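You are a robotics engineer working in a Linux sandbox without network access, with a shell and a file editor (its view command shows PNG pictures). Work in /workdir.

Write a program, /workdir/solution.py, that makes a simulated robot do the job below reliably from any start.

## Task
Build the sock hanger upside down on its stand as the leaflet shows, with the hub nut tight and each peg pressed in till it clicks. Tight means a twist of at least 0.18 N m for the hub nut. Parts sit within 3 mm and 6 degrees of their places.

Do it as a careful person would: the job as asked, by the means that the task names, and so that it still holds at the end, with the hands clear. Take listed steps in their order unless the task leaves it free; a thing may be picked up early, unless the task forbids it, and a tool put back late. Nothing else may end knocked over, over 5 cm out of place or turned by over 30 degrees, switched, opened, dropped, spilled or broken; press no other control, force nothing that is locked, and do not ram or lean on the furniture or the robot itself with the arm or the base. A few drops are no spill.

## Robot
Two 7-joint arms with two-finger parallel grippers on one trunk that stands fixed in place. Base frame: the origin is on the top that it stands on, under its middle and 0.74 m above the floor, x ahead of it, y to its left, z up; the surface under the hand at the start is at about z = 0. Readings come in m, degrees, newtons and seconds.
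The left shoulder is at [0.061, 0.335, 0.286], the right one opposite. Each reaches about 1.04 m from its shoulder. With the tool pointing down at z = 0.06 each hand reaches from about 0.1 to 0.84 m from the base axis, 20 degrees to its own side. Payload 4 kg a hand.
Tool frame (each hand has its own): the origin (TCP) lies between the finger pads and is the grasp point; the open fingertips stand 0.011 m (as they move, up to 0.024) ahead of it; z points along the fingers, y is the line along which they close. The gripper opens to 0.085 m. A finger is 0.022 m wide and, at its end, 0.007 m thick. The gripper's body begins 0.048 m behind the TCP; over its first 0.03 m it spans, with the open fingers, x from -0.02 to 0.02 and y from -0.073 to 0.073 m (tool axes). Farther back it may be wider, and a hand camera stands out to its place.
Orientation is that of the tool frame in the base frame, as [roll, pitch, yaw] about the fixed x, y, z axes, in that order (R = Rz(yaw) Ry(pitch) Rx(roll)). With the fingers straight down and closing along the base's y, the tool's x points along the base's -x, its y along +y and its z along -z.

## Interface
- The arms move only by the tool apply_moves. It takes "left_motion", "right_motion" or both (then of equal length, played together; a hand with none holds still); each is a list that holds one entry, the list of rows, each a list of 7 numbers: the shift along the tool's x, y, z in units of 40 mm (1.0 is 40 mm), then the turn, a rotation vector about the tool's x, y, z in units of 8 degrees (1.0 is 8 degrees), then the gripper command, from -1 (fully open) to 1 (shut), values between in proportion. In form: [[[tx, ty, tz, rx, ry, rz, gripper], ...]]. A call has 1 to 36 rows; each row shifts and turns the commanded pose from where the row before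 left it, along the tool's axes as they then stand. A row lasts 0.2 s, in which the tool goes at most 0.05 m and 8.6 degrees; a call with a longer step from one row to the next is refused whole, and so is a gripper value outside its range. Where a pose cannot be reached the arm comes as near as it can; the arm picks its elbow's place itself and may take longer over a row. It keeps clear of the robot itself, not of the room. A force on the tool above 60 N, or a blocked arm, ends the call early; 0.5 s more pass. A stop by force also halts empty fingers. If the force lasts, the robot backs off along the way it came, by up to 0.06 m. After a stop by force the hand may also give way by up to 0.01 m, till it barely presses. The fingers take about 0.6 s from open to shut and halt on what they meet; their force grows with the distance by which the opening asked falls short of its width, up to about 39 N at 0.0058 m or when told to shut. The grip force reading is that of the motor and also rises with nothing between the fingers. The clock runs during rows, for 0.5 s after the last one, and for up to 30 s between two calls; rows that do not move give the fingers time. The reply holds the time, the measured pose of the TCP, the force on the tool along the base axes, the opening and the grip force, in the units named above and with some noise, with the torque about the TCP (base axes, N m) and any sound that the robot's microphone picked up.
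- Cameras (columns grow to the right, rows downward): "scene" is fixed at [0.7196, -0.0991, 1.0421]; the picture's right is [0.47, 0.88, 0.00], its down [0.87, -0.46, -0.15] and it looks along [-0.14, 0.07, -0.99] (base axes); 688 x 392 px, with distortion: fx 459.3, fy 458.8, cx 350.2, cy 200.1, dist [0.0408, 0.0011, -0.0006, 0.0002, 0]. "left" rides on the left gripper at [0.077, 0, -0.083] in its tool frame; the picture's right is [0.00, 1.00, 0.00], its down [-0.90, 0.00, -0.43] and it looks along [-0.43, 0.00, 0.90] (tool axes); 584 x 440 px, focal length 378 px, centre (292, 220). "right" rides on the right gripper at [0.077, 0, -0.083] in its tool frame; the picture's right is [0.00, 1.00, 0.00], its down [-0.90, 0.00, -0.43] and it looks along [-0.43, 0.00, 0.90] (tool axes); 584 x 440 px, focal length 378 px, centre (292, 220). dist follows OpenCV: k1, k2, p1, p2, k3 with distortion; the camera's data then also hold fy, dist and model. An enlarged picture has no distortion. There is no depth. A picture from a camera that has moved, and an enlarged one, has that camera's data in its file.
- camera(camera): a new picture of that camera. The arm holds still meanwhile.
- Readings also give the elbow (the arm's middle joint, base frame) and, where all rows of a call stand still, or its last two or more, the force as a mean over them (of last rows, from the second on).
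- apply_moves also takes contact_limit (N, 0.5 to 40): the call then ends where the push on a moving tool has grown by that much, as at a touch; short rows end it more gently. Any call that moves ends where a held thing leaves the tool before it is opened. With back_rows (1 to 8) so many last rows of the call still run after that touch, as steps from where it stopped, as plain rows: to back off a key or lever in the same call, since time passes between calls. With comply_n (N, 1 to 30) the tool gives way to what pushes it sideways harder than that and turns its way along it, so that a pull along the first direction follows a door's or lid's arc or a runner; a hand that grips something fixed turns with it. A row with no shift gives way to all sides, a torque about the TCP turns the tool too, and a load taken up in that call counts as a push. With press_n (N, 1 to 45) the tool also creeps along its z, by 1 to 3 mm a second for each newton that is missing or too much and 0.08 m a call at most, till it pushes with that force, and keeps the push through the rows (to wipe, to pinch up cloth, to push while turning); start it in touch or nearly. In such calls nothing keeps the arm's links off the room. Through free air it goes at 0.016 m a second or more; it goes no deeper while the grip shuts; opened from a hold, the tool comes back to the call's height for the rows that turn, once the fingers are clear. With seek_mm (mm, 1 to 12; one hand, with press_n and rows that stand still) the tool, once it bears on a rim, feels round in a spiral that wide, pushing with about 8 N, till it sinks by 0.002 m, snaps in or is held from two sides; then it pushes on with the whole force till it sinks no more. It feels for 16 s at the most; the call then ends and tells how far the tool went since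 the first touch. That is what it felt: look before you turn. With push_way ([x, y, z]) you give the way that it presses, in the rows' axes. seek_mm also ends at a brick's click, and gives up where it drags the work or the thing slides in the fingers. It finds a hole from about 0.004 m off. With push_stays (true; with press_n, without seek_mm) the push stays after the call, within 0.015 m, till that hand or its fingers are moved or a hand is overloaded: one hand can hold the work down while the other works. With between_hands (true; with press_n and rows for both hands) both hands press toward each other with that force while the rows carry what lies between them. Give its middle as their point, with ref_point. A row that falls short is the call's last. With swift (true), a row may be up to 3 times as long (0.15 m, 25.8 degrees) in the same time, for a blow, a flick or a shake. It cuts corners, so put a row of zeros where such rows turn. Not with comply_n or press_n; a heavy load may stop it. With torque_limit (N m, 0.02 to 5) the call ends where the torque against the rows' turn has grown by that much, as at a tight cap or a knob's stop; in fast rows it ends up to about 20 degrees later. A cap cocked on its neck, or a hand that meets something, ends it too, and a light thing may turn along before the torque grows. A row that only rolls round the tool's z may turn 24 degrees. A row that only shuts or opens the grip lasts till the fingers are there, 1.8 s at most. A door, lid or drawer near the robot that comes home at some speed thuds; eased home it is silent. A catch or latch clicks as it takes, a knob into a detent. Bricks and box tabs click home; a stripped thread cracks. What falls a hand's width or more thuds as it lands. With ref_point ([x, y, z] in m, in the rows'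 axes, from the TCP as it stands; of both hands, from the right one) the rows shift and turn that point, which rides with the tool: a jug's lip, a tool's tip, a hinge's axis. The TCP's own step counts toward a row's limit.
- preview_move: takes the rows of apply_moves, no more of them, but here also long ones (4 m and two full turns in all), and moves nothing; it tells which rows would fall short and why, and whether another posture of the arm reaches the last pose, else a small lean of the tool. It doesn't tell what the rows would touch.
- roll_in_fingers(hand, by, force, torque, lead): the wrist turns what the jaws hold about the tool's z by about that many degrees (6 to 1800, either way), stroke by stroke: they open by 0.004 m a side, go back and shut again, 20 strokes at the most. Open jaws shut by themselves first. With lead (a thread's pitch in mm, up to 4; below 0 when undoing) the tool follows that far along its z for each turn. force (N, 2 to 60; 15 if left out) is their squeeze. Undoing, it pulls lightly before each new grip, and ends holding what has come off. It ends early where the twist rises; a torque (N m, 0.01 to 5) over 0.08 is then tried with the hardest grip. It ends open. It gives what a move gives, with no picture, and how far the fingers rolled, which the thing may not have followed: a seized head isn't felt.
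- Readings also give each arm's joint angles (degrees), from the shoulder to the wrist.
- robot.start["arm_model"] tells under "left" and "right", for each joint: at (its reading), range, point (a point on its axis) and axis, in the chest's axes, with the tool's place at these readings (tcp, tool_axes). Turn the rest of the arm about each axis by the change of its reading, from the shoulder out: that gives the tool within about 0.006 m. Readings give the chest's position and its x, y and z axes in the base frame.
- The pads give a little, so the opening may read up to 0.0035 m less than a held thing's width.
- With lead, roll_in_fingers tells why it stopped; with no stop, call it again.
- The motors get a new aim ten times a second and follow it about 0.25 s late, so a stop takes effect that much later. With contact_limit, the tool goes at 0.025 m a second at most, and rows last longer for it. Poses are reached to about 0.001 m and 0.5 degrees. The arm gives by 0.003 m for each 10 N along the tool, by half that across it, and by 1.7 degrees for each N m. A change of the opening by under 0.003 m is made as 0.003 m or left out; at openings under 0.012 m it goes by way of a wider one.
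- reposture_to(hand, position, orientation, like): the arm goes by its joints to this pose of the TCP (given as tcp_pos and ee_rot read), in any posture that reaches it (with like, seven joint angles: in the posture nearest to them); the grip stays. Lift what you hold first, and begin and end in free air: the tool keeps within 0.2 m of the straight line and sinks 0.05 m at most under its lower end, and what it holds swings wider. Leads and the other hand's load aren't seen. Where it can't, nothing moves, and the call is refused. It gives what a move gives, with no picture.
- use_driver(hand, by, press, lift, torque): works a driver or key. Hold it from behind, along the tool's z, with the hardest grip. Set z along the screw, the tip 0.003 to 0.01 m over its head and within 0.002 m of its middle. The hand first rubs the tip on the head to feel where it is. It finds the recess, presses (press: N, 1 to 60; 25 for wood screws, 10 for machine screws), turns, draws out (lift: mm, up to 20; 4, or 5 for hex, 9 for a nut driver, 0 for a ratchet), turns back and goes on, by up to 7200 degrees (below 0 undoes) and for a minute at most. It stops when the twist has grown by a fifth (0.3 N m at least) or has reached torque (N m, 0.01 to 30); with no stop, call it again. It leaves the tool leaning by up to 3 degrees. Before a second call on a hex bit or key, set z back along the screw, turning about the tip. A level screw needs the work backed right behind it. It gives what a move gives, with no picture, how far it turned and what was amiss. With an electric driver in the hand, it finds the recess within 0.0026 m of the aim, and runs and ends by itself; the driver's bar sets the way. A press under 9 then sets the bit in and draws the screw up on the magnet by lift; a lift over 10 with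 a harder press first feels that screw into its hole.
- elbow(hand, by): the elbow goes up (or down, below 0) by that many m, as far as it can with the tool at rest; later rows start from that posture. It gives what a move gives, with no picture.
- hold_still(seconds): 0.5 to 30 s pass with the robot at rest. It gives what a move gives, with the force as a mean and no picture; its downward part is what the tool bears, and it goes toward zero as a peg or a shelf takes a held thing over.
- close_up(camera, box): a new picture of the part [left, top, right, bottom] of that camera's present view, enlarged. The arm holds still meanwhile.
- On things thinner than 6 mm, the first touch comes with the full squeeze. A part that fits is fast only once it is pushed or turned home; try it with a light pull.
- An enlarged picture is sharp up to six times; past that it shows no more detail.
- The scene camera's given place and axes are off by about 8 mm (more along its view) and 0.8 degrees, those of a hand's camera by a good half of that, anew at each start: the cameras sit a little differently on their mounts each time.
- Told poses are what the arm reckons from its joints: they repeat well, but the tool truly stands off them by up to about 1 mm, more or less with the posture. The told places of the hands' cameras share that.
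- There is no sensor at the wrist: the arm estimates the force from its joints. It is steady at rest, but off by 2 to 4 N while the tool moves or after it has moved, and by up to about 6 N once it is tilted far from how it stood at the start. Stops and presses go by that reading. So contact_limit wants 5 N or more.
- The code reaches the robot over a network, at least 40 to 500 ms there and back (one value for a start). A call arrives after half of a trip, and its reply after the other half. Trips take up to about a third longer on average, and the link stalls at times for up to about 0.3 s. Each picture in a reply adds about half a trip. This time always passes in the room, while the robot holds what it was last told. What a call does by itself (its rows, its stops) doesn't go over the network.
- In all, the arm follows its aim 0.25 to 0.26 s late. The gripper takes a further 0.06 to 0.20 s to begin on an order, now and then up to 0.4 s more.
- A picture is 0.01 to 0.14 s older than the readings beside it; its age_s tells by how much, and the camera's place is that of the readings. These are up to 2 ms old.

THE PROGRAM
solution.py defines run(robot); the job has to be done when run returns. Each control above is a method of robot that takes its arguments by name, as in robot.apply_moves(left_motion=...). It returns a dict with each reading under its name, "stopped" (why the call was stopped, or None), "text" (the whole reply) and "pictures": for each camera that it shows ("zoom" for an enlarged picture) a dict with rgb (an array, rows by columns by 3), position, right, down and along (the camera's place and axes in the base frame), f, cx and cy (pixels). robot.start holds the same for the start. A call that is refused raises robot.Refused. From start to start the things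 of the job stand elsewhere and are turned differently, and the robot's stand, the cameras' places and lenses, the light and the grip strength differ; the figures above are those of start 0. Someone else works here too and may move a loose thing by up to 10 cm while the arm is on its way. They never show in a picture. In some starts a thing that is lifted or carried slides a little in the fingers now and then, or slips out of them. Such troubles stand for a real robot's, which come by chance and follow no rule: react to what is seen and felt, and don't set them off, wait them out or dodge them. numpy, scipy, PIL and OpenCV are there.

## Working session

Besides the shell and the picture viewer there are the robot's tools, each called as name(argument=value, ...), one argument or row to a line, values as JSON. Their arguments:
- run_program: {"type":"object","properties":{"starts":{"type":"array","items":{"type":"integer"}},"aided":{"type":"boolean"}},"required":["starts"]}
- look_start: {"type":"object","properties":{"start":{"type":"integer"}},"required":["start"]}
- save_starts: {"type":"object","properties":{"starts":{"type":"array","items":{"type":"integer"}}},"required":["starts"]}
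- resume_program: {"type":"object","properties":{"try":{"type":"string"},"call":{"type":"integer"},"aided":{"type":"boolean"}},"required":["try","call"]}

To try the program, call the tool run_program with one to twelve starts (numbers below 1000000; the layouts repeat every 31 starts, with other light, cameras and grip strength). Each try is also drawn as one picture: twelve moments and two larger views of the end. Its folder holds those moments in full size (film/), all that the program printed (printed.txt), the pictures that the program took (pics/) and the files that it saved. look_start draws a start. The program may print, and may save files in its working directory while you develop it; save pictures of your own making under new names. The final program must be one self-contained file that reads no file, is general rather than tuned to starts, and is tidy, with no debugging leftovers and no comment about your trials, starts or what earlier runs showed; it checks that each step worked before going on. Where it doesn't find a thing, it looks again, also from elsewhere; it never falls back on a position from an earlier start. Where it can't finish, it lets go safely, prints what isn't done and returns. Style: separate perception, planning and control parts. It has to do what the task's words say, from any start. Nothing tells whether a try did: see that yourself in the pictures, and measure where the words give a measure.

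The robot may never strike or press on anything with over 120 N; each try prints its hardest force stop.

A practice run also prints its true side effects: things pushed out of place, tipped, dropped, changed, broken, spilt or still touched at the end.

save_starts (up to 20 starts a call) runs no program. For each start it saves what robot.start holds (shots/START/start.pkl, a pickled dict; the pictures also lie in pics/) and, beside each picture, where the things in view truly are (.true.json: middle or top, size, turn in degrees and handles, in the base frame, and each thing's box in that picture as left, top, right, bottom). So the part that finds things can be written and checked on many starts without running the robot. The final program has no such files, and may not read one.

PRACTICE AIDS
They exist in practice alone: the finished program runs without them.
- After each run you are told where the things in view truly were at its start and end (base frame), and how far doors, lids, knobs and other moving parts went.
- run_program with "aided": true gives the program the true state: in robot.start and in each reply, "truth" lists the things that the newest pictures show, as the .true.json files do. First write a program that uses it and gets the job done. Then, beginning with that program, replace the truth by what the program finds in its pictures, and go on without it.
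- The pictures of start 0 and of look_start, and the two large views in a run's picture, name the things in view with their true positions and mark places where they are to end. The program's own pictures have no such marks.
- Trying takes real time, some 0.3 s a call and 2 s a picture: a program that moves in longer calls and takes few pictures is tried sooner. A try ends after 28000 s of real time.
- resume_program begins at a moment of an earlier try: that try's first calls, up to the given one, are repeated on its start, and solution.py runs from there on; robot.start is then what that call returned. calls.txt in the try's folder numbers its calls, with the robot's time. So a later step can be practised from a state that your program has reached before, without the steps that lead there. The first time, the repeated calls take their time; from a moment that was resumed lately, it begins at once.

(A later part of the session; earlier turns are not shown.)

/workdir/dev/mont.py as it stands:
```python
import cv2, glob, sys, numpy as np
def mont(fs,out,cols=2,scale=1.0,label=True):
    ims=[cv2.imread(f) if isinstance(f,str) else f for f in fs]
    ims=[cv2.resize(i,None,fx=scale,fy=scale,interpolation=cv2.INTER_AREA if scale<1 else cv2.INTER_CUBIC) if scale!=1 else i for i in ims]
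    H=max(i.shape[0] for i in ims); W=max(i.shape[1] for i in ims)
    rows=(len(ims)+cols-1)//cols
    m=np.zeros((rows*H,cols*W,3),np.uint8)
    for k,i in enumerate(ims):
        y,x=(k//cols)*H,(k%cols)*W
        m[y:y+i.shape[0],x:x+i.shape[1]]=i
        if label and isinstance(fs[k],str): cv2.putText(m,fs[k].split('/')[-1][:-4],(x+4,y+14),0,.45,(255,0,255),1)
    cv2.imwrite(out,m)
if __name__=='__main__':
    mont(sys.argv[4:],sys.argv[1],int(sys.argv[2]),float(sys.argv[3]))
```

```bash
cd /workdir; cat src/c_perception.py; cat dev/core.py
```

```text
# =============================================================================
# Perception
# =============================================================================

class View:
    """A picture, its camera, and the fingers that stand in it."""

    def __init__(self, picture, correction=SAME, opening=None):
        self.tones = picture["rgb"].astype(np.float32)
        axes = np.column_stack([picture[key] for key in ("right", "down", "along")])
        self.told = pose(picture["position"], Rotation.from_matrix(axes).as_matrix())
        self.pose = self.told @ correction
        self.focal = np.array([picture["f"], picture.get("fy", picture["f"])])
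        self.centre = np.array([picture["cx"], picture["cy"]]) - 0.5
        self.dist = np.array(picture.get("dist", np.zeros(5)), float)
        self.tool = self.told @ inverse(CAMERA_ON_TOOL)
        self.fingers = [] if opening is None else [gripper(opening).first(SEEN_BODIES).at(self.tool)]

    @property
    def eye(self):
        return self.pose[:3, 3]

    def pixels(self, local):
        """Pixels of points given in the camera's axes."""
        x, y = np.moveaxis(local[..., :2] / np.maximum(local[..., 2:], 0.01), -1, 0)
        k1, k2, p1, p2, k3 = self.dist
        r2 = x * x + y * y
        radial = 1 + r2 * (k1 + r2 * (k2 + r2 * k3))
        return np.stack([x * radial + 2 * p1 * x * y + p2 * (r2 + 2 * x * x),
                         y * radial + p1 * (r2 + 2 * y * y) + 2 * p2 * x * y], axis=-1) * self.focal + self.centre

    def project(self, points):
        return self.pixels(apply(inverse(self.pose), points))

    def contains(self, pixels, margin=0):
        size = np.array(self.tones.shape[1::-1])
        return ((pixels >= margin) & (pixels <= size - 1 - margin)).all(axis=-1)

    def shows(self, points, hidden_by=()):
        points = np.reshape(points, (-1, 3))
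        seen = self.contains(self.project(points), 3)
        for solid in self.fingers + list(hidden_by):
            seen &= ~solid.hides(points, self.eye)
        return seen

    def open_area(self, hidden_by):
        """Mask of the picture: 1 where none of the solids stands in the way."""
        mask = np.ones(self.tones.shape[:2], np.float32)
        for solid in self.fingers + list(hidden_by):
            for corners in self.project(solid.corners):
                cv2.fillConvexPoly(mask, cv2.convexHull(np.clip(corners, -1e4, 1e4).astype(np.int32)), 0)
        return mask


def sample(image, pixels):
    """Values of an image at a two-dimensional table of pixels; 0 outside it."""
    return cv2.remap(image, pixels.astype(np.float32), None, cv2.INTER_LINEAR)


class Plan:
    """A level rectangle of the room, drawn to scale from one view."""

    def __init__(self, view, place, half_length, half_width, step):
        self.place, self.step = place @ shift(-half_length, -half_width), step
        columns, rows = np.meshgrid(np.arange(0, 2 * half_length, step), np.arange(0, 2 * half_width, step))
        self.pixels = view.project(apply(self.place, np.dstack([columns, rows, np.zeros_like(rows)])))

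    def draw(self, image):
        return sample(image, self.pixels)

    def pose_at(self, row, column, yaw=0.0):
        return self.place @ shift(column * self.step, row * self.step) @ turn("z", yaw)


# ----- Fitting models to the edges in pictures -----

def find_edges(view, pixels, normals, reach):
    """Offset along each normal of the clearest colour step within reach (px), and its strength."""
    blur = max(0.8, reach / 10)
    half = int(reach + 3 * blur) + 1
    steps = np.arange(-half, half + 1)
    along = normals[:, ::-1] * [1, -1]
    limit = np.array(view.tones.shape[1::-1]) - 1
    profile = np.mean([sample(view.tones, np.clip((pixels + along * side * blur)[:, None]
                                                  + normals[:, None] * steps[:, None], 0, limit))
                       for side in (-1.5, -0.5, 0.5, 1.5)], axis=0)
    slope = gaussian_filter1d(profile, blur, axis=1, order=1) * blur * 2.5 / (profile.mean(axis=1, keepdims=True) + 30)
    grey = slope.mean(axis=2, keepdims=True)
    strength = np.sqrt(grey[..., 0] ** 2 + 3 * ((slope - grey) ** 2).sum(axis=2))
    inner, offsets = strength[:, 1:-1], steps[1:-1]
    peak = (inner >= strength[:, :-2]) & (inner >= strength[:, 2:]) & (np.abs(offsets) <= reach)
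    best = (np.sqrt(inner) * np.exp(-0.5 * (offsets / reach) ** 2) * peak).argmax(axis=1)
    rows = np.arange(len(best))
    before, at, after = (strength[rows, best + k] for k in range(3))
    fine = np.clip(0.5 * (before - after) / np.minimum(before - 2 * at + after, -1e-9), -0.5, 0.5)
    return offsets[best] + fine, at * peak[rows, best]


class Sight:
    """The edges of one shape as they should show in one view, and the picture's edges near them."""

    def __init__(self, view, shape, hidden_by=()):
        self.view, self.shape, self.hidden_by = view, shape, hidden_by

    def lay_out(self, local):
        """Takes the shape's pose in the camera's axes; returns the pixels of its edges."""
        points, ways = self.shape.visible_edges(inverse(local)[:3, 3])
        seen = self.view.shows(apply(self.view.pose @ local, points), self.hidden_by)
        self.points = points[seen]
        pixels = self.view.pixels(apply(local, self.points))
        ahead = self.view.pixels(apply(local, self.points + ways[seen] * 0.1 * MM))
        self.normals = unit(ahead - pixels)[:, ::-1] * [1, -1]
        return pixels

    def match(self, local, reach):
        pixels = self.lay_out(local)
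        self.found, self.strength, self.slack = pixels, np.zeros(0), np.zeros(0)
        if len(pixels):
            reach = float(np.clip(reach * self.view.focal[0] / max(local[2, 3], 0.05), 2.0, 80.0))
            offsets, self.strength = find_edges(self.view, pixels, self.normals, reach)
            self.found, self.slack = pixels + self.normals * offsets[:, None], np.full(len(pixels), reach / 4)

    def misses(self, local):
        return ((self.view.pixels(apply(local, self.points)) - self.found) * self.normals).sum(axis=1)


def fit_edges(sights, locals_of, spread, reaches):
    """Finds the parameters, about 0 within spread, that bring the shapes onto their edges.

    locals_of gives each shape's pose in its camera's axes; reaches (mm) narrow the search step
    by step. Returns the parameters and the share of the expected edges that were found.
    """
    spread = np.asarray(spread, float)
    x = np.zeros(len(spread))

    def misses(values):
        return np.concatenate([sight.misses(local) for sight, local in zip(sights, locals_of(values))])

    for reach in reaches:
        for sight, local in zip(sights, locals_of(x)):
            sight.match(local, reach * MM)
        strength = np.concatenate([sight.strength for sight in sights])
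        slack = np.concatenate([sight.slack for sight in sights])
        if len(strength) < 25:
            return x, 0.0
        base = misses(x)
        slopes = np.column_stack([(misses(x + way * spread * 1e-3) - base) / 1e-3 for way in np.eye(len(x))])
        trust, step = np.minimum(strength / 0.25, 1) ** 2 / (4 * slack) ** 2, np.zeros(len(x))
        for leniency in (4, 2, 1.4, 1, 1, 1):
            weights = trust / (1 + ((base + slopes @ step) / (slack * leniency)) ** 2) ** 2
            step = -np.linalg.solve(slopes.T @ (slopes * weights[:, None]) + np.eye(len(x)),
                                    slopes.T @ (weights * base) + x / spread)
        x = x + step * spread
    return x, float(((np.abs(misses(x)) < 2 * slack) * np.minimum(strength / 0.15, 1)).mean())


NEAR, FINE = (6, 4.5, 3, 2, 1.5, 1, 0.7, 0.5), (3, 2, 1.5, 1, 0.7, 0.5, 0.5)


def fit_pose(views, shape, guess, spread, reaches=FINE, hidden_by=(), axes=None):
    """Fits a pose near guess. spread holds three shifts (mm) and three turns, along the given
    axes or else the shape's own. Returns the pose and its score."""
    about = guess if axes is None else pose(guess[:3, 3], axes[:3, :3])
    rest = inverse(about) @ guess
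    lefts = [inverse(view.pose) @ about for view in views]
    x, score = fit_edges([Sight(view, shape, hidden_by) for view in views],
                         lambda values: [left @ twist(values) @ rest for left in lefts],
                         np.maximum(spread, 1e-3) * [MM, MM, MM, 1, 1, 1], reaches)
    return about @ twist(x) @ rest, score


def search_pose(view, shape, guess, half_range, step, yaws=(0,), hidden_by=()):
    """Of the level shifts and turns of guess, the one whose edges the picture supports best."""
    local = inverse(view.pose) @ guess
    sight = Sight(view, shape, hidden_by)
    if not len(sight.lay_out(local)):
        return guess
    blur = max(1.0, 0.6 * step * view.focal[0] / local[2, 3])
    smooth = cv2.GaussianBlur(np.log(view.tones + 20), (0, 0), blur)
    slope_x, slope_y = (cv2.Sobel(smooth, cv2.CV_32F, *order, scale=blur / 3.2) for order in ((1, 0), (0, 1)))
    offsets = np.arange(-half_range, half_range + step / 2, step)
    shifts = np.array(list(itertools.product(offsets, offsets, [0.0])))
    best, best_support = guess, -1.0
    for yaw in yaws:
        pixels = view.project(apply(guess @ turn("z", yaw), sight.points) + shifts[:, None])
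        across = sample(slope_x, pixels) * sight.normals[:, :1] + sample(slope_y, pixels) * sight.normals[:, 1:]
        support = np.sqrt(np.minimum(np.linalg.norm(across, axis=2), 0.6)).mean(axis=1)
        if support.max() > best_support:
            best, best_support = pose(shifts[support.argmax()]) @ guess @ turn("z", yaw), support.max()
    return best


# ----- The board, the leaflet and the cameras' true places -----

def bar_kernel(length, width, border, yaw, step):
    """Filter for a turned rectangle: the means over it and over a border round it."""
    half = int(np.hypot(length / 2 + border, width / 2 + border) / step) + 1
    y, x = np.mgrid[-half:half + 1, -half:half + 1] * step
    cos, sin = heading(yaw)[:2]
    outside = np.maximum(np.abs(x * cos + y * sin) - length / 2, np.abs(y * cos - x * sin) - width / 2)
    inner = ramp(outside, step / 2, -step / 2)
    outer = ramp(outside, border + step / 2, border - step / 2) - inner
    return (inner / inner.sum()).astype(np.float32), (outer / outer.sum()).astype(np.float32)


def find_board(view):
    """The brown board on the pale table, from the scene camera. Returns its pose and score."""
    plan = Plan(view, shift(0.5, 0, BOARD_TOP), 0.7, 0.8, 8 * MM)
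    warmth = plan.draw(np.log((view.tones[..., 0] + 8) / (view.tones[..., 1] + 8)).clip(-0.1, 0.4))
    best, best_support = None, -1.0
    for yaw in range(0, 180, 3):
        inner, outer = bar_kernel(0.70, 0.33, 0.03, yaw, plan.step)
        support = cv2.filter2D(warmth, -1, inner - outer, borderType=cv2.BORDER_CONSTANT)
        if support.max() > best_support:
            best, best_support = plan.pose_at(*np.unravel_index(support.argmax(), support.shape), yaw), support.max()
    return max((fit_pose([view], BOARD, best @ shift(z=-BOARD_TOP) @ turn("z", flip), (15, 15, 12, 0.7, 0.7, 3),
                         (20, 14, 10, 7, 5, 4, 3)) for flip in (0, 180)), key=lambda fit: fit[1])


def find_leaflet(view, board):
    """The printed sheet that leans beside the board. Returns its pose and score."""
    light = np.log(view.tones.mean(axis=2) + 20)
    ink = (cv2.morphologyEx(light, cv2.MORPH_BLACKHAT, np.ones((7, 7), np.uint8)) > 0.3).astype(np.float32)
    paper = cv2.morphologyEx(light, cv2.MORPH_CLOSE, np.ones((9, 9), np.uint8)) > np.percentile(light, 60)
    printed = cv2.morphologyEx(ink * paper, cv2.MORPH_CLOSE, np.ones((25, 25), np.uint8))
    evidence = (printed - 0.4) * view.open_area([BOARD.solid.at(board)])
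    across, up = np.meshgrid(np.linspace(0.03, 0.97, 16), np.linspace(0.03, 0.97, 11))
    grid = SHEET[0] + across.reshape(-1, 1) * (SHEET[1] - SHEET[0]) + up.reshape(-1, 1) * (SHEET[3] - SHEET[0])
    places = [board @ turn("z", side) @ flat_pose((x, y, 0), yaw) for side in (0, 180) for yaw in (-12, -6, 0, 6, 12)
              for x in np.arange(-0.3, 0.31, 0.02) for y in np.arange(0.17, 0.36, 0.02)]
    support = sample(evidence, view.project(np.array([apply(place, grid) for place in places]))).sum(axis=1)
    guess = search_pose(view, LEAFLET, places[support.argmax()], 36 * MM, 4 * MM, np.arange(-9, 10, 1.5))
    return fit_pose([view], LEAFLET, guess, (5, 5, 0, 0, 0, 1), (7, 5, 5))


def calibrate(views, board):
    """Fits a hand camera's place on its mount to several views of the stand.

    Returns the camera's correction, the poses of board and hub, and the score.
    """
    hub = search_pose(views[0], HUB, board @ HUB_ON_BOARD, 32 * MM, 2 * MM)
    board = flat_pose([*hub[:2, 3], 0], yaw_of(board[:3, 0]))
    first = views[0].told[:3, 3]
    sights = [Sight(view, shape) for view in views for shape in (BOARD, HUB)]
    lefts = [inverse(view.told) for view in views]

    def unpack(x):
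        placed = board @ flat_pose(x[6:9], x[9])
        return twist(x[:6]), placed, placed @ HUB_ON_BOARD @ flat_pose((x[10], x[11], 0), x[12])

    def locals_of(x):
        correction, *placed = unpack(x)
        return [inverse(correction) @ left @ place for left in lefts for place in placed]

    spread = [5 * MM] * 3 + [0.6] * 3 + [6 * MM, 6 * MM, 3 * MM, 1.0] + [0.5 * MM, 0.5 * MM, 2.0]
    x, score = fit_edges(sights, locals_of, spread, (16, 12, 9, 6, 4, 3, 2, 1.5, 1, 0.7))
    return (*unpack(x), score)


# ----- Loose parts -----

def colour_maps(tones):
    """For each kind of part, how much each pixel has its colour, from 0 to 1."""
    tones = cv2.GaussianBlur(tones, (0, 0), 0.7)
    scale = np.sqrt(tones.max(axis=2) + 20)
    warm, sunny = (tones[..., 0] - tones[..., 1]) / scale, (tones[..., 1] - tones[..., 2]) / scale
    return {ARM: ramp(-warm, 2.2, 3.6) * ramp(sunny + warm, -0.3, -1.5),
            YELLOW_PEG: ramp(sunny - warm, 1.5, 2.8) * ramp(sunny, 2.8, 3.8) * ramp(warm, -0.8, 0.0),
            RED_PEG: ramp(warm - sunny, 2.0, 3.6) * ramp(sunny / np.maximum(warm, 0.1), 0.5, 0.3)}


def find_bars(patch, footprint, step):
    """Rectangles of the given size in a map of one colour, as (row, column, yaw, support)."""
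    length, width = footprint
    margin = int(length / 2 / step)
    area = length * width / step ** 2
    count, labels, stats, _ = cv2.connectedComponentsWithStats((patch > 0.4).astype(np.uint8))
    kernels = {yaw: inner - 0.5 * outer for yaw in range(0, 180, 6)
               for inner, outer in [bar_kernel(length, width, 5 * MM, yaw, step)]}
    patch, bars = patch.copy(), []
    for left, top, wide, high, size in stats[1:]:
        if not 0.12 * area < size < 6 * area:
            continue
        top_left = max(top - margin, 0), max(left - margin, 0)
        crop = patch[top_left[0]:top + high + margin, top_left[1]:left + wide + margin]
        while crop[top - top_left[0]:, left - top_left[1]:][:high, :wide].sum() > 0.12 * area:
            supports = np.array([cv2.filter2D(crop, -1, kernel, borderType=cv2.BORDER_CONSTANT)
                                 for kernel in kernels.values()])
            which, row, column = np.unravel_index(supports.argmax(), supports.shape)
            if supports.max() < 0.25:
                break
            yaw = list(kernels)[which]
            bars.append((row + top_left[0], column + top_left[1], yaw, float(supports.max())))
            outline = cv2.boxPoints(((float(column), float(row)), (length / step + 4, width / step + 3), yaw))
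            cv2.fillConvexPoly(crop, outline.round().astype(np.int32), 0)
    return bars


def find_discs(tones, usable, step):
    """White discs of the nut's size in a plan, as (row, column, yaw, support)."""
    smooth = cv2.GaussianBlur(np.log(tones + 20), (0, 0), 0.8)
    pale = ramp(np.ptp(smooth, axis=2), 0.35, 0.2) * usable
    half = int(34 * MM / step)
    y, x = np.mgrid[-half:half + 1, -half:half + 1] * step
    radius = np.hypot(x, y) + 1e-9
    disc = (radius < 26 * MM) / np.float32((radius < 26 * MM).sum())
    ring = np.exp(-0.5 * ((radius - 29 * MM) / (1.5 * MM)) ** 2)
    slope_x, slope_y = (cv2.Sobel(smooth[..., 2], cv2.CV_32F, *order) for order in ((1, 0), (0, 1)))
    steep = (np.hypot(slope_x, slope_y) + 0.15) / np.maximum(cv2.erode(usable, np.ones((5, 5))), 1e-6)
    rim = -sum(cv2.filter2D(slope / steep, -1, ring * way / radius / ring.sum())
               for slope, way in ((slope_x, x), (slope_y, y)))
    support = rim * ramp(cv2.filter2D(pale, -1, disc), 0.4, 0.8)
    peaks = (support > 0.25) & (support >= cv2.dilate(support, np.ones((half, half))))
    return [(row, column, 0.0, float(support[row, column])) for row, column in np.argwhere(peaks)]


def find_parts(view, board, hidden_by, level=0.022):
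    """Rough places of the loose parts in a view: middles on the given level, x along their length."""
    plan = Plan(view, board @ shift(z=level), 0.56, 0.36, 2 * MM)
    usable = plan.draw(view.open_area(hidden_by))
    found = {kind: find_bars(plan.draw(colour) * usable, kind.footprint, plan.step)
             for kind, colour in colour_maps(view.tones).items()}
    found[NUT] = find_discs(plan.draw(view.tones), usable, plan.step)
    return [Part(kind, plan.pose_at(row, column, yaw), support)
            for kind, hits in found.items() for row, column, yaw, support in hits]
import os; os.environ.setdefault('OMP_NUM_THREADS','1')
import glob, json, pickle, sys, time
for _f in sorted(glob.glob('/workdir/src/*.py')):
    exec(compile(open(_f).read(),_f,'exec'))
sys.path.insert(0,'/workdir/dev')
from mont import mont
np.set_printoptions(precision=3,suppress=True,linewidth=200)
def load(d): return pickle.load(open('/workdir/runs/'+d+'/log.pkl','rb'))
def shot(i): return pickle.load(open('/workdir/shots/%d/start.pkl'%i,'rb'))
def truth(i): return json.load(open('/workdir/shots/%d/pics/000_scene.true.json'%i))['things']
def true_board(T):
    t=[t for t in T if 'board' in t['name']][0]; return flat_pose(t['centre'][:2]+[0],t['yaw'])
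def true_leaflet(T):
    t=[t for t in T if 'leaflet' in t['name']][0]; return flat_pose(t['centre'][:2]+[0],t['yaw'])@shift(y=-.0965)
def img(v): return np.clip(v.tones[:,:,::-1],0,255).astype(np.uint8).copy()
def draw(v,shape,W,im=None,col=(0,255,0),hidden_by=()):
    im=img(v) if im is None else im
    for u in Sight(v,shape,hidden_by).lay_out(inverse(v.pose)@W).round().astype(int): im[u[1],u[0]]=col
    return im
def draw_solid(v,solid,im,col=(255,0,255)):
    for c in v.project(solid.corners): cv2.polylines(im,[cv2.convexHull(np.clip(c,-1e4,1e4).astype(np.int32))],True,col,1)
    return im
COL={ARM:(255,255,0),NUT:(255,255,255),YELLOW_PEG:(0,255,255),RED_PEG:(0,0,255)}
def draw_parts(v,parts,im):
    for p in parts:
        l,w=p.kind.footprint
        u=v.project(apply(p.pose,[(l/2,w/2,0),(-l/2,w/2,0),(-l/2,-w/2,0),(l/2,-w/2,0)])).round().astype(np.int32)
        cv2.polylines(im,[u],True,COL[p.kind],1); cv2.putText(im,'%d'%(p.score*100),tuple(map(int,u[0])),0,.4,(0,255,0),1)
    return im
def tool_of(r,n): return pose(r[n+'_tcp_pos'],Rotation.from_euler('xyz',r[n+'_ee_rot'],degrees=True).as_matrix())
```

```bash
cd /workdir; cat dev/lib0.py; cat dev/lib1.py; cat dev/t5.py; cat dev/t6.py; cat dev/mont.py
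```

```text
import numpy as np, cv2, pickle, json
from scipy.spatial.transform import Rotation as Rot
np.set_printoptions(precision=4, suppress=True)
def unit(v):
    v=np.asarray(v,float); return v/np.linalg.norm(v)
def frame(z,x):
    z=unit(z); x=unit(np.asarray(x,float)-z*np.dot(x,z)); return np.column_stack([x,np.cross(z,x),z])
def down(yaw):
    a=np.radians(yaw); return frame([0,0,-1],[np.cos(a),np.sin(a),0])
CAM_P=np.array([.077,0,-.083]); CAM_R=np.column_stack([[0,1,0],[-.9027,0,-.4302],[-.4302,0,.9027]])
class Hand:
    def __init__(s,robot,name):
        s.robot=robot; s.name=name; s.grip=-1.; s.upd(robot.start)
    def upd(s,r):
        s.r=r; s.p=np.array(r[s.name+'_tcp_pos']); s.R=Rot.from_euler('xyz',r[s.name+'_ee_rot'],degrees=True).as_matrix()
        s.f=np.array(r[s.name+'_ft_force']); s.gap=r[s.name+'_finger_gap']; s.q=r[s.name+'_joint angles']; return r
    def rows(s,p,R,step=.04,turn=8.):
        dp=np.asarray(p)-s.p; rv=Rot.from_matrix(s.R.T@R).as_rotvec()
        n=int(max(1,np.ceil(np.linalg.norm(dp)/step),np.ceil(np.degrees(np.linalg.norm(rv))/turn)))
        out=[]
        for i in range(n):
            Ri=s.R@Rot.from_rotvec(rv*i/n).as_matrix()
            out.append([*map(float,Ri.T@dp/n/.04),*map(float,np.degrees(rv)/n/8),float(s.grip)])
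        return out
    def raw(s,rows,**k):
        return s.upd(s.robot.apply_moves(**{s.name+'_motion':[rows]},**k))
    def go(s,p,R=None,step=.04,turn=8.,still=0,**k):
        R=s.R if R is None else R
        rows=s.rows(p,R,step,turn)+[[0]*6+[float(s.grip)]]*still
        while rows:
            r=s.raw(rows[:36],**k); rows=rows[36:]
            if r['stopped']: print('STOP',r['stopped']); break
        print(s.name,'t',r['t'],'go',np.asarray(p),'err mm',(s.p-p)*1000,'deg %.2f'%np.degrees(Rot.from_matrix(s.R.T@R).magnitude()),'f',s.f,'gap',s.gap,'q',s.q)
        return r
    def jaw(s,w):
        s.grip=float(np.clip(1-2*w/.085,-1,1)); r=s.raw([[0]*6+[s.grip]]); print(s.name,'jaw',w,s.gap,r[s.name+'_finger_force'],s.f); return r
    def look_pose(s,target,dist,elev,az):
        """camera at dist from target, elevation elev, looking horizontally towards az"""
        e=np.radians(elev); a=np.radians(az); h=np.array([np.cos(a),np.sin(a),0])
        al=h*np.cos(e)-np.array([0,0,1])*np.sin(e); dn=h*np.sin(e)+np.array([0,0,1])*np.cos(e)
        Rc=np.column_stack([np.cross(dn,al),dn,al]); R=Rc@CAM_R.T
        return np.asarray(target)-al*dist-R@CAM_P, R
    def pic(s):
        return s.robot.camera(camera=s.name)['pictures'][s.name]
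    def zoom(s,P,size):
        c=s.p+s.R@CAM_P; v=(s.R@CAM_R).T@(np.asarray(P)-c); u=np.array([292,220])+377.7*v[:2]/v[2]; h=377.7*size/2/v[2]
        b=[int(max(0,u[0]-h*584/440)),int(max(0,u[1]-h)),int(min(584,u[0]+h*584/440)),int(min(440,u[1]+h))]
        return s.robot.close_up(camera=s.name,box=b)['pictures']['zoom']

class Kin:
    def __init__(s,start,name):
        m=start['arm_model'][name]; C=np.array(start['chest axes']).T; o=np.array(start['chest position'])
        s.at=np.radians(m['at']); s.lim=np.radians(m['range']); s.pt=np.array(m['point'])@C.T+o
        s.ax=np.array([unit(a) for a in m['axis']])@C.T; s.tcp=C@np.array(m['tcp'])+o
        s.R0=Rot.from_matrix(C@np.array(m['tool_axes']).T).as_matrix()
    def fk(s,q):
        R=np.eye(3); t=np.zeros(3); P=[];A=[]
        Rs=Rot.from_rotvec(s.ax*(q-s.at)[:,None]).as_matrix()
        for i in range(7):
            P.append(R@s.pt[i]+t); A.append(R@s.ax[i])
            t=t+R@(s.pt[i]-Rs[i]@s.pt[i]); R=R@Rs[i]
        return R@s.tcp+t,R@s.R0,np.array(P),np.array(A)
    def ik(s,p,R,q0,rest=None,n=60):
        q=np.array(q0,float)
        for it in range(n):
            pp,RR,P,A=s.fk(q)
            e=np.r_[p-pp,.3*Rot.from_matrix(R@RR.T).as_rotvec()]
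            J=np.vstack([np.cross(A,pp-P).T,.3*A.T])
            Ji=J.T@np.linalg.inv(J@J.T+1e-4*np.eye(6))
            dq=Ji@e
            if rest is not None and it<n-10: dq+=(np.eye(7)-Ji@J)@((rest-q)*np.array([1,1,1,0,.5,.5,0]))*.3
            dq*=min(1,.4/max(1e-9,np.abs(dq).max()))
            q=q+dq
            q[6]=(q[6]+np.pi)%(2*np.pi)-np.pi
            q[:6]=np.clip(q[:6],s.lim[:6,0]+.03,s.lim[:6,1]-.03)
        return q,np.linalg.norm(e)
REST=np.radians([0,30,-20,80,0,70,0])
LOG=[]
def repost(h,p,R):
    if not hasattr(h,'kin'): h.kin=Kin(h.robot.start,h.name)
    q,e=h.kin.ik(np.array(p,float),R,REST,REST)
    t0=h.r['t']
    try:
        r=h.upd(h.robot.reposture_to(hand=h.name,position=[float(v) for v in p],orientation=[float(v) for v in Rot.from_matrix(R).as_euler('xyz',degrees=True)],like=[float(v) for v in np.degrees(q)]))
    except h.robot.Refused as ex:
        print('REFUSED',h.name,p,np.degrees(q).round(),e,ex); return None
    print(h.name,'repost t',r['t'],'err',((h.p-p)*1000).round(1),'%.2f'%np.degrees(Rot.from_matrix(h.R.T@R).magnitude()),np.degrees(q).round(),h.q,r['stopped'])
    return r
def log(tag,h,pic,**k):
    LOG.append(dict(tag=tag,hand=h.name if h else None,p=h.p.copy() if h else None,R=h.R.copy() if h else None,gap=h.gap if h else None,pic=pic,**k))
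    return pic
def dump():
    pickle.dump(LOG,open('log.pkl','wb'))
def path(h,p,R,step=.048,turn=8.4):
    """poses from the present one to (p,R), rolling the way that the last joint allows"""
    if not hasattr(h,'kin'): h.kin=Kin(h.robot.start,h.name)
    p=np.asarray(p,float); z0,z1=h.R[:,2],R[:,2]
    ax=np.cross(z0,z1); sw=ax*np.arctan2(np.linalg.norm(ax),z0@z1)/max(np.linalg.norm(ax),1e-9)
    D=(Rot.from_rotvec(sw).as_matrix()@h.R).T@R; tw=np.arctan2(D[1,0],D[0,0])
    def at(u,tw): return h.p+(p-h.p)*u,Rot.from_rotvec(sw*u).as_matrix()@h.R@Rot.from_rotvec([0,0,tw*u]).as_matrix()
    q=np.radians(h.q); q7=q[6]
    for u in np.linspace(0,1,7)[1:]:
        qn,e=h.kin.ik(*at(u,tw),q,n=8); q7+=(qn[6]-q[6]+np.pi)%(2*np.pi)-np.pi; q=qn
    if abs(q7)>np.pi: tw-=2*np.pi*np.sign(q7)*(1 if h.name=='left' else -1)
    n=int(max(1,np.ceil(np.linalg.norm(p-h.p)/step),np.ceil(np.degrees(np.hypot(np.linalg.norm(sw),tw))/turn)))
    return [at((i+1)/n,tw) for i in range(n)],np.degrees(q7)
def torows(h,poses):
    p,R=h.p,h.R; out=[]
    for p1,R1 in poses:
        out.append([*map(float,R.T@(p1-p)/.04),*map(float,np.degrees(Rot.from_matrix(R.T@R1).as_rotvec())/8),float(h.grip)]); p,R=p1,R1
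    return out
def fly(h,p,R,swift=False):
    t0=h.r['t']
    poses,q7=path(h,p,R,turn=20 if swift else 8.4); rows=torows(h,poses); n=len(rows)
    while rows:
        r=h.raw(rows[:36],**({'swift':True} if swift else {})); rows=rows[36:]
        if r['stopped']: print('STOP',r['stopped']); break
    print(h.name,'fly n',n,'dt %.1f'%(r['t']-t0),'t',r['t'],'err',((h.p-p)*1000).round(1),'%.2f'%np.degrees(Rot.from_matrix(h.R.T@R).magnitude()),'q7',round(q7),h.q)
    return r
class H2(Hand):
    def __init__(s,robot,name):
        Hand.__init__(s,robot,name); s.aim=T_of(s); s.grip=float(np.clip(1-2*s.gap/.085,-1,1))
    def mv(s,T,step=.048,turn=8.4,still=0,quiet=False,**k):
        pm,Rm=s.p,s.R; s.p,s.R=s.aim[:3,3],s.aim[:3,:3]
        poses,q7=path(s,T[:3,3],T[:3,:3],step,turn); rows=torows(s,poses)+[[0]*6+[float(s.grip)]]*still
        s.aim=T.copy()
        while rows:
            r=s.raw(rows[:36],**k); rows=rows[36:]
            if r['stopped']: print('STOP',r['stopped']); s.aim=T_of(s); break
        if not quiet: print(s.name,'t',r['t'],'to',T[:3,3],'err',((s.p-T[:3,3])*1000).round(1),'%.2f'%angle(T_of(s),T),'f',s.f,'tq',r[s.name+'_wrist_torque'],'gap',s.gap)
        return r
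def txt(r):
    print('   |',' ; '.join(l for l in r['text'].split('\n') if not l.startswith(('left_','right_','chest','left j','right j'))),'| stopped',r['stopped'],[k for k in r if not k.startswith(('chest','left','right')) and k not in('t','text','stopped','pictures','truth')])
def tru(robot,names=('hub','arm','nut')):
    r=robot.camera(camera='scene')
    for t in r['truth']:
        if any(n in t['name'] for n in names): print('     ',t['name'],t['centre'],t['yaw'],t['tilt'])
from core import *
ims=[]
for i in range(12):
    st=shot(i); T=truth(i); v=View(st['pictures']['scene'])
    t0=time.process_time(); B,s=find_board(v); t1=time.process_time()
    Bt=true_board(T); corr=inverse(v.told)@Bt@inverse(B)@v.told
    v=View(st['pictures']['scene'],corr)
    Lf,sl=find_leaflet(v,Bt); t2=time.process_time()
    parts=find_parts(v,Bt,[EASEL.at(Lf),HUB.solid.at(Bt@HUB_ON_BOARD)]); t3=time.process_time()
    print(i,'board',untwist(inverse(Bt)@B)*[1e3,1e3,1e3,1,1,1],round(s,2),'leaf',(untwist(inverse(true_leaflet(T))@Lf)*[1e3,1e3,1e3,1,1,1])[[0,1,5]],round(sl,2),[sum(p.kind is k for p in parts) for k in KINDS],'%.2f %.2f %.2f'%(t1-t0,t2-t1,t3-t2))
    im=draw(v,BOARD,Bt); draw_solid(v,LEAFLET.solid.at(Lf),im); ims.append(draw_parts(v,parts,im))
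mont(ims,'/workdir/pics/t5.png',cols=3)
from core import *
ims=[]
for i in (0,1,5,8,9,11):
    st=shot(i); T=truth(i); v=View(st['pictures']['scene'])
    light = np.log(v.tones.mean(axis=2) + 20)
    bh=cv2.morphologyEx(light, cv2.MORPH_BLACKHAT, np.ones((5, 5), np.uint8))
    ims.append(cv2.cvtColor(np.clip(bh*1500,0,255).astype(np.uint8),8)[:230])
mont(ims,'/workdir/pics/t5.png',cols=2,scale=1.3)
for i in range(12):
    st=shot(i); T=truth(i); B=true_board(T); out=[]
    for c in ('scene','left','right'):
        v=View(st['pictures'][c]); t=cv2.GaussianBlur(v.tones,(0,0),1.5)
        P=apply(B,[(x,y,0) for x in np.arange(-.5,.5,.02) for y in (-.185,.185)]+[(x,y,0) for x in(-.4,.4) for y in np.arange(-.15,.15,.02)])
        u=v.project(P); u=u[v.contains(u)]
        if len(u)<8: continue
        c=sample(t,u[None])[0]; c=c[c.max(1)>90]; sc=np.sqrt(c.max(1)+20)
        out.append('%5.1f %5.1f (%3d)'%(np.median((c[:,0]-c[:,1])/sc),np.median((c[:,1]-c[:,2])/sc),np.median(c[:,1])))
    print(i,' | '.join(out))
v=View(shot(6)['pictures']['scene']); print(v.tones[212:222:2,370:376:2].reshape(-1,3))
import cv2, glob, sys, numpy as np
def mont(fs,out,cols=2,scale=1.0,label=True):
    ims=[cv2.imread(f) if isinstance(f,str) else f for f in fs]
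    ims=[cv2.resize(i,None,fx=scale,fy=scale,interpolation=cv2.INTER_AREA if scale<1 else cv2.INTER_CUBIC) if scale!=1 else i for i in ims]
    H=max(i.shape[0] for i in ims); W=max(i.shape[1] for i in ims)
    rows=(len(ims)+cols-1)//cols
    m=np.zeros((rows*H,cols*W,3),np.uint8)
    for k,i in enumerate(ims):
        y,x=(k//cols)*H,(k%cols)*W
        m[y:y+i.shape[0],x:x+i.shape[1]]=i
        if label and isinstance(fs[k],str): cv2.putText(m,fs[k].split('/')[-1][:-4],(x+4,y+14),0,.45,(255,0,255),1)
    cv2.imwrite(out,m)
if __name__=='__main__':
    mont(sys.argv[4:],sys.argv[1],int(sys.argv[2]),float(sys.argv[3]))
```

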